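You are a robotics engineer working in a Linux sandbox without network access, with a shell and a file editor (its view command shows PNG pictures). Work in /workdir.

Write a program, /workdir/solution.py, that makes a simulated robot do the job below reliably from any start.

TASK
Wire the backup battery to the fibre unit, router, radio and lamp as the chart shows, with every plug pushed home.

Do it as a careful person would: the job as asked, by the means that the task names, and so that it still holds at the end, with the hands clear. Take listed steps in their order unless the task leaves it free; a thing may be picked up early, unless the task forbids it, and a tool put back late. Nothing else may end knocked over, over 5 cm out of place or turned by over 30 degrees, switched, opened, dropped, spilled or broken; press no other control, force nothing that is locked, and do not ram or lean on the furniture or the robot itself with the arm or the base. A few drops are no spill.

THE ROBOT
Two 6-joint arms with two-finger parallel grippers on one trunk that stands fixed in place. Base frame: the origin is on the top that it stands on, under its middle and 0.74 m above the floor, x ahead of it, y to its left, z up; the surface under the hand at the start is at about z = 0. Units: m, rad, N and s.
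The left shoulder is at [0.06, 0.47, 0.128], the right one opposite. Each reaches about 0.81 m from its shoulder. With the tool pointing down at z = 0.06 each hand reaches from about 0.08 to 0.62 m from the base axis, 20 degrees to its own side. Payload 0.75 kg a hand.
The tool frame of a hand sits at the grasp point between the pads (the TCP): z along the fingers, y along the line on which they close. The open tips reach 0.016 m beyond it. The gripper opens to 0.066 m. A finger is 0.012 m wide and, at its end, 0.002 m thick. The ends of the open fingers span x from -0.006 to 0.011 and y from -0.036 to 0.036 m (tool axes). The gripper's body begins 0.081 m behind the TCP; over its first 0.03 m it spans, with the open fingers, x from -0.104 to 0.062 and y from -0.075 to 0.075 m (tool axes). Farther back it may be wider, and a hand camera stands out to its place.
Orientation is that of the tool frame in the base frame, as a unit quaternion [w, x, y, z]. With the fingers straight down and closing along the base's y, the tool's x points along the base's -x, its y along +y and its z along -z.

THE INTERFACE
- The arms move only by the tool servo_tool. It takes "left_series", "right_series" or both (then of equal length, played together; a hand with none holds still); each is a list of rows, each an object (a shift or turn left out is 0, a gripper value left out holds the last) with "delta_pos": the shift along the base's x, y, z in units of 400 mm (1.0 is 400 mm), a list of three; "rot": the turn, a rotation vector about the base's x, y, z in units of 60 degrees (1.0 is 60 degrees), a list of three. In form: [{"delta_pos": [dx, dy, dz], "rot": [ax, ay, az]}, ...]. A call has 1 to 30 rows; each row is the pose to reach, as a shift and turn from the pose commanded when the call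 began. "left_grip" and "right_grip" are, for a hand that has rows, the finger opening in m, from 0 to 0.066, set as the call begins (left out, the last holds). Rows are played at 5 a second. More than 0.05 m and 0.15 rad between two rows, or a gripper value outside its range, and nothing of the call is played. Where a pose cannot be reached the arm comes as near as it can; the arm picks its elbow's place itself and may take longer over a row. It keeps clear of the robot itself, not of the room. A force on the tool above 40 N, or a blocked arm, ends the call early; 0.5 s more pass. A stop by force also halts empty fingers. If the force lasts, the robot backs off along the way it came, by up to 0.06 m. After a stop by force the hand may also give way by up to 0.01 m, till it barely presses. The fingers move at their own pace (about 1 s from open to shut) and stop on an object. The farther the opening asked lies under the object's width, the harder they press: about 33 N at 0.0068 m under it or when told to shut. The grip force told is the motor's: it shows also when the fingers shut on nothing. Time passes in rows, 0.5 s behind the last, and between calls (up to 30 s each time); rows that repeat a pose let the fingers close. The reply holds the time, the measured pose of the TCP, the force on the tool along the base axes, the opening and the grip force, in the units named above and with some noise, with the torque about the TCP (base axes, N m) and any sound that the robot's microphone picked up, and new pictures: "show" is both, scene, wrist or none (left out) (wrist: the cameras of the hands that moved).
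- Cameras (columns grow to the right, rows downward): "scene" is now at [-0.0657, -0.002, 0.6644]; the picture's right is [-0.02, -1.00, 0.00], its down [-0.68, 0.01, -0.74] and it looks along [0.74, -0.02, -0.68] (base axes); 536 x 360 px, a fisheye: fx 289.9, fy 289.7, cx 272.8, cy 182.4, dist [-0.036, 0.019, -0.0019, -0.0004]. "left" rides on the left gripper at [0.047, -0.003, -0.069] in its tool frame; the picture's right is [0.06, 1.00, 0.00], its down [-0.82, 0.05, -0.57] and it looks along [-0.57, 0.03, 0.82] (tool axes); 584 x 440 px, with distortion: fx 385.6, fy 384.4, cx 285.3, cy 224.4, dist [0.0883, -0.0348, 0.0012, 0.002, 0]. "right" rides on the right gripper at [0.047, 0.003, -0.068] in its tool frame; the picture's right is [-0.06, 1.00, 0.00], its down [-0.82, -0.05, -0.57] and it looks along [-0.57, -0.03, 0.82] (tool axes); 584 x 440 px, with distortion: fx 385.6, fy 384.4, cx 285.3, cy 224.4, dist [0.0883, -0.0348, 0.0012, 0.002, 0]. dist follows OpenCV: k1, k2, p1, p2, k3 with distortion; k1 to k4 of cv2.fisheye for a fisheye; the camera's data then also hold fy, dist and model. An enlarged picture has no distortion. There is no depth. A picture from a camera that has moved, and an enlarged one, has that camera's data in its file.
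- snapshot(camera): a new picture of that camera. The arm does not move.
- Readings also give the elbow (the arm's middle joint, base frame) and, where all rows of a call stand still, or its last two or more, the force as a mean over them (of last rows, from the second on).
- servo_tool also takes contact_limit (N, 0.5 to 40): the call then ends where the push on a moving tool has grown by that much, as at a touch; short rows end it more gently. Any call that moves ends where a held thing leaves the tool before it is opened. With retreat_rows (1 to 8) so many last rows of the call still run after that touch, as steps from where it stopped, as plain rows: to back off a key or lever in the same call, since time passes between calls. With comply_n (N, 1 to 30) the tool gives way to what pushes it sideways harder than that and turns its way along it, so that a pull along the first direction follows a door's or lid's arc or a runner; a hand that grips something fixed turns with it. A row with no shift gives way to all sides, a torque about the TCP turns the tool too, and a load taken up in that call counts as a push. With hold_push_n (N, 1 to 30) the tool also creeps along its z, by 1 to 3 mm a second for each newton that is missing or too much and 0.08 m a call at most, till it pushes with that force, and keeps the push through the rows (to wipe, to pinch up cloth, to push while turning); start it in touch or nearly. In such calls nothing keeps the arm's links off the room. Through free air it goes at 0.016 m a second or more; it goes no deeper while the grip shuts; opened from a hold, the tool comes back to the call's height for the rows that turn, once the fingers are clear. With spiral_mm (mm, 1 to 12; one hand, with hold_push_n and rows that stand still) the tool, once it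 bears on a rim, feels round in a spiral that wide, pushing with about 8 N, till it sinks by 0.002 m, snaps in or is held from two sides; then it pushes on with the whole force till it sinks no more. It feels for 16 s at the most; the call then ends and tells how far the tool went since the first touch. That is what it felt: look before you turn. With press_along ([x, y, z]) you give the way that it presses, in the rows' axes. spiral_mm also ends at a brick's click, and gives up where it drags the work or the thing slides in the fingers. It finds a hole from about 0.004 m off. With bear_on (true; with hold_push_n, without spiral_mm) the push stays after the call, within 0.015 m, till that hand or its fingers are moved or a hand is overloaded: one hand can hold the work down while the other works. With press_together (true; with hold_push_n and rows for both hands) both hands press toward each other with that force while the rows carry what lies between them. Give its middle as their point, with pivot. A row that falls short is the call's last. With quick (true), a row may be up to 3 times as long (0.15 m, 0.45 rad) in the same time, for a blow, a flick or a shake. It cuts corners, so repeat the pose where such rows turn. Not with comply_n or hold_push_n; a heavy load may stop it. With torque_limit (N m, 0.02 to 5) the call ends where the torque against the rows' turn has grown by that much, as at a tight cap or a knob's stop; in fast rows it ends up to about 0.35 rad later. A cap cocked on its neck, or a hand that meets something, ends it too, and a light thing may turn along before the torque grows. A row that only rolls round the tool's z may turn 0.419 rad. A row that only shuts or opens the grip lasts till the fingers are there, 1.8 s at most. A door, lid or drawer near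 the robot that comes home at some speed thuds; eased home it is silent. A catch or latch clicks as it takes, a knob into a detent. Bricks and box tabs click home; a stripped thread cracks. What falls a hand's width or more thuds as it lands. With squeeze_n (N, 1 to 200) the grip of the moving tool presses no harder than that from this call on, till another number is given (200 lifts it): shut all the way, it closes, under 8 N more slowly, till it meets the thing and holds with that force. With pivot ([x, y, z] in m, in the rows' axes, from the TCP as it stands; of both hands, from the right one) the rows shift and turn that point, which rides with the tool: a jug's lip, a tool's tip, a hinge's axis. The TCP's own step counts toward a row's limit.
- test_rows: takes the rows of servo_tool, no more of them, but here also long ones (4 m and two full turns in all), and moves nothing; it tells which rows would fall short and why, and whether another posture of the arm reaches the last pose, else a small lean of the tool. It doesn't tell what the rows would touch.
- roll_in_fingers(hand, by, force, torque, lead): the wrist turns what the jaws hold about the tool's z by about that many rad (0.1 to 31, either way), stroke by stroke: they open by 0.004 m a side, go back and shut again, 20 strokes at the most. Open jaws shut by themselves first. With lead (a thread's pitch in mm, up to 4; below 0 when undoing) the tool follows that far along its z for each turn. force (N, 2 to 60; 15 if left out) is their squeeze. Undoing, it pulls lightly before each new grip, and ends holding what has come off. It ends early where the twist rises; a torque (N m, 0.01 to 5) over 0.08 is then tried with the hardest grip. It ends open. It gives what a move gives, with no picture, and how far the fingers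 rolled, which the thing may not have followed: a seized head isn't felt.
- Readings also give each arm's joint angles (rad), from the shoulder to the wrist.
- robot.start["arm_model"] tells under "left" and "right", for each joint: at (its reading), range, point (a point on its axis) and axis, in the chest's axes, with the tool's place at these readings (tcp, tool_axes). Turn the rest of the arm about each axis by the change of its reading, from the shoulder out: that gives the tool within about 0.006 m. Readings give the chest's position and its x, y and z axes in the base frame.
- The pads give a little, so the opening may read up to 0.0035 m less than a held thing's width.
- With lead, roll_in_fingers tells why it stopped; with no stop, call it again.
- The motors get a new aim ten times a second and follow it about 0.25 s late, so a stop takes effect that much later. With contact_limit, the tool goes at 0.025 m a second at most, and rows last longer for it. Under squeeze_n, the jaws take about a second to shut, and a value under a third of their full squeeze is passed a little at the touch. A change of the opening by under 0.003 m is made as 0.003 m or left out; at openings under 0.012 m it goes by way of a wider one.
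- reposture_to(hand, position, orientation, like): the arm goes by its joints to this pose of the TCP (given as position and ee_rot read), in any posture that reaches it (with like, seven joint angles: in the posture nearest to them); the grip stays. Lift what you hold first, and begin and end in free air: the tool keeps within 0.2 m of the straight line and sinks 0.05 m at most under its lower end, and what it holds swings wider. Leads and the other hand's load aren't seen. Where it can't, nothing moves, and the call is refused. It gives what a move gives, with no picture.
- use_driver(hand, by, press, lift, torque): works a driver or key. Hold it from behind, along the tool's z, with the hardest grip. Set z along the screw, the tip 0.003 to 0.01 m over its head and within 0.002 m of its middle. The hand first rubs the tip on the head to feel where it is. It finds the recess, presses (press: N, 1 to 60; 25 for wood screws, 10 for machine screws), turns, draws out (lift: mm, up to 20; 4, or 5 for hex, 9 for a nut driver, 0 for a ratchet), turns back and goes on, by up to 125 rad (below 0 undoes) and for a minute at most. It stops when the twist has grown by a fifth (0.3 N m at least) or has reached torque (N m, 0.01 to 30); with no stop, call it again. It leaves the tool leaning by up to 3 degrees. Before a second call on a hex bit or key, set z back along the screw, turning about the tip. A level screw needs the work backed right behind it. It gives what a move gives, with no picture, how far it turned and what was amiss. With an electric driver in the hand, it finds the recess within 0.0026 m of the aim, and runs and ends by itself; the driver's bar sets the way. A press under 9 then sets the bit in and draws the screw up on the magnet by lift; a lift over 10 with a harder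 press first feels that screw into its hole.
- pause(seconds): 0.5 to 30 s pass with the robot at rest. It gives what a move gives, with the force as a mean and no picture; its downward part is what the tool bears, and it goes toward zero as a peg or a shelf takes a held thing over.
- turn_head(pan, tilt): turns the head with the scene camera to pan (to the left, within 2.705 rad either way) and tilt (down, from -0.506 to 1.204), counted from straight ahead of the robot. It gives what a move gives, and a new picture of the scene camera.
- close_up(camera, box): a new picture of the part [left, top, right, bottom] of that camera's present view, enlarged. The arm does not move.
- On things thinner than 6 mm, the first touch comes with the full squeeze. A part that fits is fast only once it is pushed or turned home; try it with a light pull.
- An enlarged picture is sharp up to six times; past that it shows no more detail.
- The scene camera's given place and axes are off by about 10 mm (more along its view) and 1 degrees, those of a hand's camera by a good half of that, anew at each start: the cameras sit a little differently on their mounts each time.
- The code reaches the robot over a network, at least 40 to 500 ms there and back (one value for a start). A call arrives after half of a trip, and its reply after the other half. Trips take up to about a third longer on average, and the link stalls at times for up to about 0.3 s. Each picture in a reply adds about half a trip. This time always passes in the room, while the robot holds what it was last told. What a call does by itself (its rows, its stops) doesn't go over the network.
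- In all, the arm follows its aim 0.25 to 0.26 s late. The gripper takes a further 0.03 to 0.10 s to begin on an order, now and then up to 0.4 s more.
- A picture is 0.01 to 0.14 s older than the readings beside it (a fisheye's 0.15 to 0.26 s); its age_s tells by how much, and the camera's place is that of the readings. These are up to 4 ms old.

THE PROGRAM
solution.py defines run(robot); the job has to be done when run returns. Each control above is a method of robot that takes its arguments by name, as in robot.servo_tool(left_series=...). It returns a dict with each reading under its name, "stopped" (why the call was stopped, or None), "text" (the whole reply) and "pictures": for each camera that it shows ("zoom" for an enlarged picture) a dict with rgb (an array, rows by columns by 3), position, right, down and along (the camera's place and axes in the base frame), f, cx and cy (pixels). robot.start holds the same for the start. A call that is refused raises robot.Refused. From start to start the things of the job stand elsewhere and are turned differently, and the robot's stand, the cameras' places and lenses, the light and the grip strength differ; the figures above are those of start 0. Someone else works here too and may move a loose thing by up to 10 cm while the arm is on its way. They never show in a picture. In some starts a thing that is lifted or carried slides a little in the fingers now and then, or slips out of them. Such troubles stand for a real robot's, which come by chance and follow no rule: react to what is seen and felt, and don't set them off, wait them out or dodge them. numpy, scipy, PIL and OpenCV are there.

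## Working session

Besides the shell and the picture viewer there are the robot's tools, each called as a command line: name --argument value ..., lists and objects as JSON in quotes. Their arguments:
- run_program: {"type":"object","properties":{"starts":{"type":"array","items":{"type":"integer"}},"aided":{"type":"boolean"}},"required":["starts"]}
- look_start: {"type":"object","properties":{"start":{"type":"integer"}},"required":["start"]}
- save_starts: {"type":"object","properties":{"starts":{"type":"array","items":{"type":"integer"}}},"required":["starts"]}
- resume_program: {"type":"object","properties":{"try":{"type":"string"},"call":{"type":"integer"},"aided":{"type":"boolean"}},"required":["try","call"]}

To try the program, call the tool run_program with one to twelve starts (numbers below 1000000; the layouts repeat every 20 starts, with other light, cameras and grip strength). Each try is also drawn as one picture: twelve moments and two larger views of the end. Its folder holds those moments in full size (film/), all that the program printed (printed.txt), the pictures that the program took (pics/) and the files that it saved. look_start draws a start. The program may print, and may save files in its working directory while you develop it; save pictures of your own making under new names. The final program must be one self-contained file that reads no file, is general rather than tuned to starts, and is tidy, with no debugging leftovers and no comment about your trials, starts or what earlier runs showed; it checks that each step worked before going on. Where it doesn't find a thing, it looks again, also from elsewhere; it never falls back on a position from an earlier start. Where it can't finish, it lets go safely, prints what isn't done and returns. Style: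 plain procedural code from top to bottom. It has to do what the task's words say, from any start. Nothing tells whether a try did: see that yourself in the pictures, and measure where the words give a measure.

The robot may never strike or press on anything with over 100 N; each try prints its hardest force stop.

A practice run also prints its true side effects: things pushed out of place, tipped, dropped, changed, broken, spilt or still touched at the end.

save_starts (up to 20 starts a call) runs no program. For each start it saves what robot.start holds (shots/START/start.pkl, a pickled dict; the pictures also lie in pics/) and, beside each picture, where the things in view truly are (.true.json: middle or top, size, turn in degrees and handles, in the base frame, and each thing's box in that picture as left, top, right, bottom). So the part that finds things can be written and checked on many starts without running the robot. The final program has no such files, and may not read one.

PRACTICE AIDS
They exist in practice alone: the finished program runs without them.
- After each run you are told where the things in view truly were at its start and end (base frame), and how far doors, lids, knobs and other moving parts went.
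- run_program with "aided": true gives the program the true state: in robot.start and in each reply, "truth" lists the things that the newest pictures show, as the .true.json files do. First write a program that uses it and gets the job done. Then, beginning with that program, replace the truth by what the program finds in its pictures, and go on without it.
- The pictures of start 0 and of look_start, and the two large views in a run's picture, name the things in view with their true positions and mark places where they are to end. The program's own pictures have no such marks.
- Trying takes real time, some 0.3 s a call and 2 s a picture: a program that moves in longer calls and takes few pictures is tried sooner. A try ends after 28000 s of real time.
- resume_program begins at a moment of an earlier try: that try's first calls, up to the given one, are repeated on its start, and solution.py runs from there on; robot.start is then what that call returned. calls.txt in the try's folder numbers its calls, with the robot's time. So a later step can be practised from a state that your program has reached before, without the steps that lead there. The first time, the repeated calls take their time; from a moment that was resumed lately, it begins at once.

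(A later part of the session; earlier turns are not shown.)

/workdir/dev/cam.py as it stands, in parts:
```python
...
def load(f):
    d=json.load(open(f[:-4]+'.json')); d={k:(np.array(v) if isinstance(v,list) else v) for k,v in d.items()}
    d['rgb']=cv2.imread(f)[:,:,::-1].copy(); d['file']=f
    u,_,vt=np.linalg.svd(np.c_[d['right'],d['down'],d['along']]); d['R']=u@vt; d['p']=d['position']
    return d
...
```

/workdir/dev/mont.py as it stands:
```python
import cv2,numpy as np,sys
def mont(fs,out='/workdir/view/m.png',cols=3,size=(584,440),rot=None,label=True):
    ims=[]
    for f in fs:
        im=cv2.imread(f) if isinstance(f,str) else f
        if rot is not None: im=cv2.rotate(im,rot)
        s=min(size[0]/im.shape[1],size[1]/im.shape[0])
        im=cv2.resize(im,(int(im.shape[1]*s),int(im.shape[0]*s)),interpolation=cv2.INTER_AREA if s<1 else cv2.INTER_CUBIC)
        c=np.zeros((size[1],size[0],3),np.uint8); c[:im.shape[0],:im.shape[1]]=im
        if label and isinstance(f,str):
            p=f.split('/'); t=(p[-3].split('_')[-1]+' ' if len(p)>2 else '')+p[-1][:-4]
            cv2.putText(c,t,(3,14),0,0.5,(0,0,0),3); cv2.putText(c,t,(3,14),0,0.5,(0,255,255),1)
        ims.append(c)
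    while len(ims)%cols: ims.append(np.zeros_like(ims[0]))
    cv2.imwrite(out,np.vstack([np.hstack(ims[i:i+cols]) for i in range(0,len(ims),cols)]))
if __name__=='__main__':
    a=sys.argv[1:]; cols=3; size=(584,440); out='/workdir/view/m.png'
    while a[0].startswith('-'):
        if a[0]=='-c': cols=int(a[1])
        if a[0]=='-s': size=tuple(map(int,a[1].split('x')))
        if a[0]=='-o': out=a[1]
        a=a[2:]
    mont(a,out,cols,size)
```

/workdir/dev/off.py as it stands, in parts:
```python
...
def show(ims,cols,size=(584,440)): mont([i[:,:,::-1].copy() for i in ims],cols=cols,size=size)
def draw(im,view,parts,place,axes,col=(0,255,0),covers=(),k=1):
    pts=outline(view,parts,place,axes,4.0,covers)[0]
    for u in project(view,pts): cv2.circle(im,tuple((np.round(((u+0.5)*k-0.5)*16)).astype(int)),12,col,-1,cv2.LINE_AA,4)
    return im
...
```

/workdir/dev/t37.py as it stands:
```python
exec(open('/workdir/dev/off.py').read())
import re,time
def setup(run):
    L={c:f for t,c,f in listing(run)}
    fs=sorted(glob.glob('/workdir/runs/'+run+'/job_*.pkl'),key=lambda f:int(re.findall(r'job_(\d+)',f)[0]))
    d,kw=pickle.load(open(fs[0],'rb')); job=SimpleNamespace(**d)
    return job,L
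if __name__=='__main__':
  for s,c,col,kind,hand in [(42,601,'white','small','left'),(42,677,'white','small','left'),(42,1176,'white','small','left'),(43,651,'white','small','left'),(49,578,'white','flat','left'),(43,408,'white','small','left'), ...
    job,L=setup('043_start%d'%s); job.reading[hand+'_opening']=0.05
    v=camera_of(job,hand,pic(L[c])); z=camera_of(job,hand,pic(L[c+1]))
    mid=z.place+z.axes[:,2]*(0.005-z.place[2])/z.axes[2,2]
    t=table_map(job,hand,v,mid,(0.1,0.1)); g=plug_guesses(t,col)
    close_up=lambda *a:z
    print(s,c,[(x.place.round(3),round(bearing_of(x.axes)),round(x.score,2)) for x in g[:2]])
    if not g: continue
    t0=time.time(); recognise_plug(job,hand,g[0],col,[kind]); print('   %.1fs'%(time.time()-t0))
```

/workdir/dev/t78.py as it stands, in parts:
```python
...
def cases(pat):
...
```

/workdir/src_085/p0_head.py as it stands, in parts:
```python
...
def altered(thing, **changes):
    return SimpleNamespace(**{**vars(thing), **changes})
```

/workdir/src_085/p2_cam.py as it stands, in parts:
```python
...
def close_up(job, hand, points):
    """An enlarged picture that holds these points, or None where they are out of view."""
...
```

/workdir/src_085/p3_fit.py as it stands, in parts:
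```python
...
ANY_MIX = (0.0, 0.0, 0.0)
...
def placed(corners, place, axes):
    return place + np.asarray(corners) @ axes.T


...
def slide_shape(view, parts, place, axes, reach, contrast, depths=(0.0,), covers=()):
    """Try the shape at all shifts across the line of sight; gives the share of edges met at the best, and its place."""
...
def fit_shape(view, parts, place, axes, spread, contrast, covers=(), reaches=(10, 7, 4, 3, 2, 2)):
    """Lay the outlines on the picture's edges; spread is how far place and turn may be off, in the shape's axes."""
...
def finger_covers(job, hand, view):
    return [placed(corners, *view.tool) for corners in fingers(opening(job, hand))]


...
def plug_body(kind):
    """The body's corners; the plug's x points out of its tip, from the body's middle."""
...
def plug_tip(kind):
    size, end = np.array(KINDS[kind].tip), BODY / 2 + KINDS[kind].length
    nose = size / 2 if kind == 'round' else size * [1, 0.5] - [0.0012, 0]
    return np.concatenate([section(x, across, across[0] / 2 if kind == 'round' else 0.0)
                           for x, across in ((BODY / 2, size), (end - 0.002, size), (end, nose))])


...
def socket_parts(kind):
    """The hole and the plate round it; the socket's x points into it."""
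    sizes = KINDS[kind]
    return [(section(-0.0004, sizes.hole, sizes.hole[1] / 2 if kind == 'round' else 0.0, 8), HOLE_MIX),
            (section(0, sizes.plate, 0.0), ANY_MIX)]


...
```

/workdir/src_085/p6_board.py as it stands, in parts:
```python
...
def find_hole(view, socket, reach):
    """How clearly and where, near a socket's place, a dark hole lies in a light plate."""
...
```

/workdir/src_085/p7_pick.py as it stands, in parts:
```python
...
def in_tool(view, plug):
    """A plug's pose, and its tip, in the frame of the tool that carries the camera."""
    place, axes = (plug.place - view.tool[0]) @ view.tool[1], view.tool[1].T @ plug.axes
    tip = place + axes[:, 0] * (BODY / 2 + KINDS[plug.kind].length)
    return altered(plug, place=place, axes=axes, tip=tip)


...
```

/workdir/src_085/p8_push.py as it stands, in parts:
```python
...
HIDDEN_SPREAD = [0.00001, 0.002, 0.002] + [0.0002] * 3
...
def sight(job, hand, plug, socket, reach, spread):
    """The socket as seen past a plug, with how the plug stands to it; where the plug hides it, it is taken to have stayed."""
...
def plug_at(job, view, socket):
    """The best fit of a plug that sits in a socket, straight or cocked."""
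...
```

View /workdir/view/m.png

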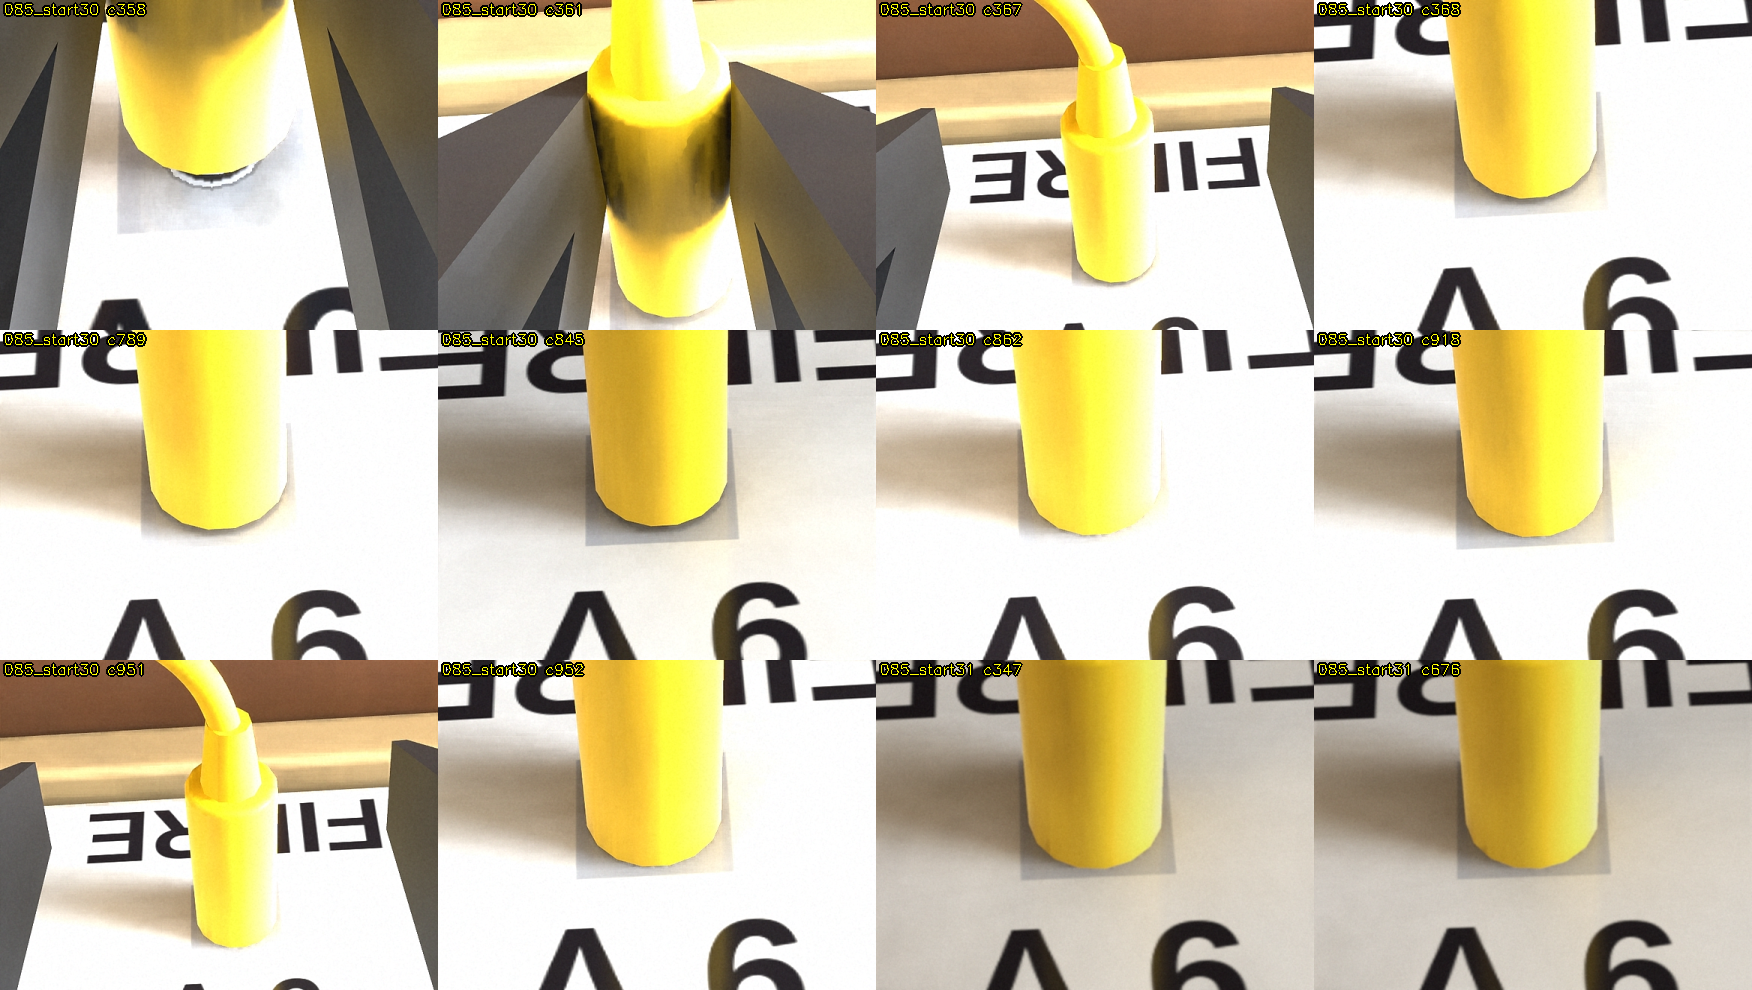

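```bash
cd /workdir; cat dev/t80.py; sed -n 110,184p src/p3_fit.py
```

```text
exec(open('/workdir/dev/t78.py').read().split("if __name__==")[0])
def trace(*a): pass
R={}
for run,c,job,s,view,v2,sh,gap in cases('076'):
    if find_hole(view,s,0.008)[0]>0.55 or v2 is None: continue
    p=plug_at(job,view,s); close_up=lambda *a:v2
    seen=socket_behind(job,in_tool(view,p),s)
    R.setdefault(s.name,{}).setdefault(run[-2:],[]).append('%.1f'%(seen.gap*1000))
for k,v in R.items(): print(k.ljust(10),' | '.join(' '.join(x[:4]) for x in v.values()))
FINGER_MIX = (-1.0, 0.0, 1.0)
METAL_MIX = (-0.6, 0.0, 1.0)
MIX = {'blue': (-0.5, 0.0, 1.0), 'yellow': (0.5, 0.5, -0.6), 'orange': (1.0, 0.0, -0.6), 'white': (0.0, 0.0, 1.0)}
BODY = 0.028
# Widths and heights of the body, the metal tip, the socket's plate and its hole; then the tip's length.
KINDS = {'round': SimpleNamespace(body=(0.01244, 0.01244), tip=(0.0055, 0.0055), plate=(0.014, 0.014),
                                  hole=(0.00625, 0.0061), length=0.0093),
         'flat': SimpleNamespace(body=(0.017, 0.010), tip=(0.012, 0.0045), plate=(0.022, 0.014),
                                 hole=(0.01305, 0.0054), length=0.009),
         'small': SimpleNamespace(body=(0.017, 0.010), tip=(0.0083, 0.0026), plate=(0.022, 0.014),
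                                  hole=(0.00945, 0.0034), length=0.0065)}


def fingers(width):
    return [(FINGER + Y * width / 2) * [1, side, 1] for side in (1, -1)]


def finger_covers(job, hand, view):
    return [placed(corners, *view.tool) for corners in fingers(opening(job, hand))]


def section(x, size, radius, steps=4):
    """Points round a cross-section with rounded corners, square to the x axis."""
    angles = np.linspace(0, np.pi / 2, steps + 1)
    corner = np.c_[np.full(steps + 1, x), np.array(size) / 2 - radius + radius * np.c_[np.cos(angles), np.sin(angles)]]
    return np.concatenate([corner * [1, y, z] for y in (1, -1) for z in (1, -1)])


def plug_body(kind):
    """The body's corners; the plug's x points out of its tip, from the body's middle."""
    size, rounding, rings = np.array(KINDS[kind].body), 0.001 if kind == 'round' else 0.0018, []
    for angle in np.linspace(0, np.pi / 2, 4):
        inset = rounding * (1 - np.cos(angle))
        radius = (size[0] / 2 if kind == 'round' else rounding) - inset
        rings.append(section(rounding * (1 - np.sin(angle)) - BODY / 2, size - 2 * inset, radius))
    rear = np.concatenate(rings)
    return np.r_[rear, section(BODY / 2, size, size[0] / 2) if kind == 'round' else rear * [-1, 1, 1]]


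def plug_tip(kind):
    size, end = np.array(KINDS[kind].tip), BODY / 2 + KINDS[kind].length
    nose = size / 2 if kind == 'round' else size * [1, 0.5] - [0.0012, 0]
    return np.concatenate([section(x, across, across[0] / 2 if kind == 'round' else 0.0)
                           for x, across in ((BODY / 2, size), (end - 0.002, size), (end, nose))])


def plug_collar(margin=0.0):
    return np.concatenate([section(-BODY / 2 - behind, (2 * radius, 2 * radius), radius)
                           for behind, radius in ((0.0, 0.0036 + margin), (0.011, 0.00275 + 2 * margin))])


def socket_parts(kind):
    """The hole and the plate round it; the socket's x points into it."""
    sizes = KINDS[kind]
    return [(section(-0.0004, sizes.hole, sizes.hole[1] / 2 if kind == 'round' else 0.0, 8), HOLE_MIX),
            (section(0, sizes.plate, 0.0), ANY_MIX)]


def socket_shapes(kind):
    """What to look for in one picture after another; where glare washes the plate out, the hole alone has to do at last."""
    parts = socket_parts(kind)
    return [parts] * 3 + [[(parts[0][0] * [1, 1.06, 1.06], HOLE_MIX)]]


def calibrate_camera(job, hand, view):
    """Find the open fingertips against the table, and from them where the camera sits on the hand."""
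    place, axes = view.tool
    parts = [(corners, FINGER_MIX) for corners in fingers(opening(job, hand))]
    _, guess = slide_shape(view, parts, place, axes, 0.016, 30, np.arange(-0.026, 0.027, 0.002))
    fit = fit_shape(view, parts, guess, axes, [0.003] * 3 + [0.004] * 3, 12)
    if fit.share > 0.7:
        job.mount[hand].error = job.mount[hand].error - axes.T @ (fit.place - place)
    return fit.share > 0.7
```

```bash
cd /workdir && cat dev/t78.py | sed -n 1,25p; cat > dev/t85.py <<'EOF'
exec(open('/workdir/dev/t78.py').read().split("if __name__==")[0])
def trace(*a): pass
out=[]
for R in sys.argv[1:]:
  for run,c,job,s,view,v2,sh,gap in cases(R):
    if find_hole(view,s,0.008)[0]>0.55 or v2 is None: continue
    p=plug_at(job,view,s); v2.smooth=None; job.lens=None
    out.append((run,c,job,s,in_tool(view,p),v2))
pickle.dump(out,open('/tmp/insp.pkl','wb')); print(len(out))
EOF
python3 dev/t85.py 076 085
```

```text
exec(open('/workdir/dev/t37.py').read().split("if __name__")[0])
def cases(pat):
    for d in sorted(glob.glob('/workdir/runs/%s*'%pat)):
        run=d.split('/')[-1]; L={c:f for t,c,f in listing(run)}; last=None
        lines=open(d+'/trace.txt',errors='ignore').read().split('\n')
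        for i,l in enumerate(lines):
            if '== connect' in l: last=int(l.split()[0])
            m=re.search(r'^(\d+) \d+ inspect (.*?) \{.*\} (\S+) ',l)
            if m:
                job=SimpleNamespace(**pickle.load(open(d+'/job_%d.pkl'%last,'rb'))[0]); s=job.sockets[m[2]]; c=int(m[1]); c-=3*(run=='076_start14' and c>270)
                job.reading[s.hand+'_opening']=0.036
                g=re.search(r' sight .* gap (\S+)',lines[i+1])
                v1=camera_of(job,s.hand,pic(L[c])); v2=camera_of(job,s.hand,pic(L[c+1])) if g or 'retake' in lines[i+1] else None
                yield run,c,job,s,v1,v2,float(m[3]),float(g[1]) if g else np.nan
if __name__=='__main__':
    for run,c,job,s,v1,v2,sh,gap in cases('076'):
        sc,_=find_hole(v1,s,0.008)
        if sc>0.33 or sh<0.9: print(run,c,s.name,sh,gap,'hole %.2f'%sc)
451
```

```bash
cd /workdir && cat > dev/t86.py <<'EOF'
exec(open('/workdir/dev/off.py').read())
def trace(*a): pass
C=pickle.load(open('/tmp/insp.pkl','rb'))
def mk(contrasts,unslid,edge=10):
    def find_socket(job, hand, plug, socket, reach, spread):
        view=close_up(); parts=socket_parts(socket.kind)
        covers = finger_covers(job, hand, view) + [placed(placed(corners, plug.place, plug.axes), *view.tool) for corners in (plug_body(plug.kind), plug_tip(plug.kind))]
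        inwards, ray = socket.axes[:, 0], socket.place - view.place
        places=[slide_shape(view, parts, socket.place, socket.axes, reach, k, covers=covers)[1] for k in contrasts]+[socket.place]*unslid
        fit=max((fit_shape(view, parts, p - ray * ((p - socket.place) @ inwards) / (ray @ inwards), socket.axes, spread, edge, covers) for p in places),key=lambda f:f.share)
        return view,(altered(socket, **vars(fit)) if fit.share>0.35 else None)
    return find_socket
V=[mk([40],0),mk([40],1),mk([12],0),mk([40,12],0),mk([40,12],1)]
R=[]
for run,c,job,s,held,v2 in C:
    v2.smooth=cv2.GaussianBlur(v2.rgb.astype(np.float32),(0,0),1.0); close_up=lambda *a:v2; r=[]
    for find_socket in V:
        seen=sight(job,s.hand,held,s,0.007,HIDDEN_SPREAD); r.append((seen.gap*1000,seen.share))
    v2.smooth=None; r=np.array(r); R.append(r)
    if np.ptp(r[:,0])>0.25 or r[:,1].min()<0.6 or r[:,0].min()<-0.65: print(run[1:3],run[-2:],c,s.name.ljust(10),' '.join('%5.1f(%.2f)'%tuple(x) for x in r))
EOF
python3 dev/t86.py | head -70
```

```text
76 10 551 radio       -0.7(0.66)  -0.7(0.66)  -0.7(0.64)  -0.7(0.66)  -0.7(0.66)
76 10 633 USB B       -0.4(0.60)  -0.4(0.60)  -0.4(0.60)  -0.4(0.60)  -0.4(0.60)
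76 10 685 lamp        -1.7(0.63)  -1.7(0.63)  -1.7(0.63)  -1.7(0.63)  -1.7(0.63)
76 10 688 lamp        -1.7(0.60)  -1.7(0.60)  -1.7(0.60)  -1.7(0.60)  -1.7(0.60)
76 10 778 USB B       -0.3(0.59)  -0.3(0.59)  -0.3(0.59)  -0.3(0.59)  -0.3(0.59)
76 10 781 lamp        -1.5(0.62)  -1.5(0.62)  -1.5(0.62)  -1.5(0.62)  -1.5(0.62)
76 10 784 lamp        -1.7(0.59)  -1.7(0.59)  -1.7(0.59)  -1.7(0.59)  -1.7(0.59)
76 10 874 USB B       -0.3(0.59)  -0.3(0.59)  -0.3(0.59)  -0.3(0.59)  -0.3(0.59)
76 10 877 lamp        -1.6(0.61)  -1.6(0.61)  -1.6(0.61)  -1.6(0.61)  -1.6(0.61)
76 10 880 lamp        -1.6(0.58)  -1.6(0.58)  -1.6(0.58)  -1.6(0.58)  -1.6(0.58)
76 10 967 radio       -0.7(0.66)  -0.7(0.66)  -0.7(0.66)  -0.7(0.66)  -0.7(0.66)
76 10 970 USB B       -0.3(0.60)  -0.3(0.60)  -0.3(0.60)  -0.3(0.60)  -0.3(0.60)
76 10 973 lamp        -1.6(0.62)  -1.6(0.62)  -1.6(0.62)  -1.6(0.62)  -1.6(0.62)
76 10 976 lamp        -1.6(0.58)  -1.6(0.58)  -1.6(0.58)  -1.6(0.58)  -1.6(0.58)
76 10 1066 USB B       -0.3(0.60)  -0.3(0.60)  -0.3(0.60)  -0.3(0.60)  -0.3(0.60)
76 10 1069 lamp        -1.6(0.61)  -1.6(0.61)  -1.6(0.61)  -1.6(0.61)  -1.6(0.61)
76 10 1072 lamp        -1.6(0.59)  -1.6(0.59)  -1.6(0.59)  -1.6(0.59)  -1.6(0.59)
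76 13 848 lamp         0.1(0.90)   0.1(0.90)  -2.1(0.69)   0.1(0.90)   0.1(0.90)
85 30 367 fibre unit  -0.7(0.81)   1.0(0.93)  -0.7(0.81)  -0.7(0.81)   1.0(0.93)
85 30 788 fibre unit  -2.6(0.73)  -2.6(0.73)  -0.8(0.72)  -2.6(0.73)  -2.6(0.73)
85 30 861 fibre unit  -2.8(0.73)  -2.8(0.73)  -2.8(0.73)  -2.8(0.73)  -2.8(0.73)
85 30 951 fibre unit  -2.9(0.81)   0.0(0.98)   0.0(0.98)   0.0(0.98)   0.0(0.98)
85 33 684 lamp         0.3(0.97)   0.3(0.97)  -2.3(0.79)   0.3(0.97)   0.3(0.97)
85 35 292 9 V          3.2(0.84)   3.2(0.84)  -3.1(0.42)   3.2(0.84)   3.2(0.84)
```

```bash
cd /workdir && cat > dev/t87.py <<'EOF'
exec(open('/workdir/dev/off.py').read())
def trace(*a): pass
ims=[]
for run,c,job,s,held,v2 in pickle.load(open('/tmp/insp.pkl','rb')):
    if (run[-2:],c) in [('10',685),('10',1069),('30',788),('33',684),('10',551),('10',633)] or (run[-2:]=='38' and s.name=='lamp'):
        v2.smooth=cv2.GaussianBlur(v2.rgb.astype(np.float32),(0,0),1.0); close_up=lambda *a:v2
        seen=sight(job,s.hand,held,s,0.007,HIDDEN_SPREAD); im=v2.rgb.copy()
        draw(im,v2,socket_parts(s.kind)[1:],seen.place,seen.axes); draw(im,v2,[(plug_body(s.kind),ANY_MIX)],placed(held.place,*v2.tool),v2.tool[1]@held.axes,(255,0,255))
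        cv2.putText(im,'%s c%d %s %.1f'%(run[-2:],c,s.name,seen.gap*1000),(3,16),0,0.6,(0,0,255),2); ims.append(im)
show(ims,4,(438,330))
EOF
python3 dev/t87.py
```

```text
(no output)
```

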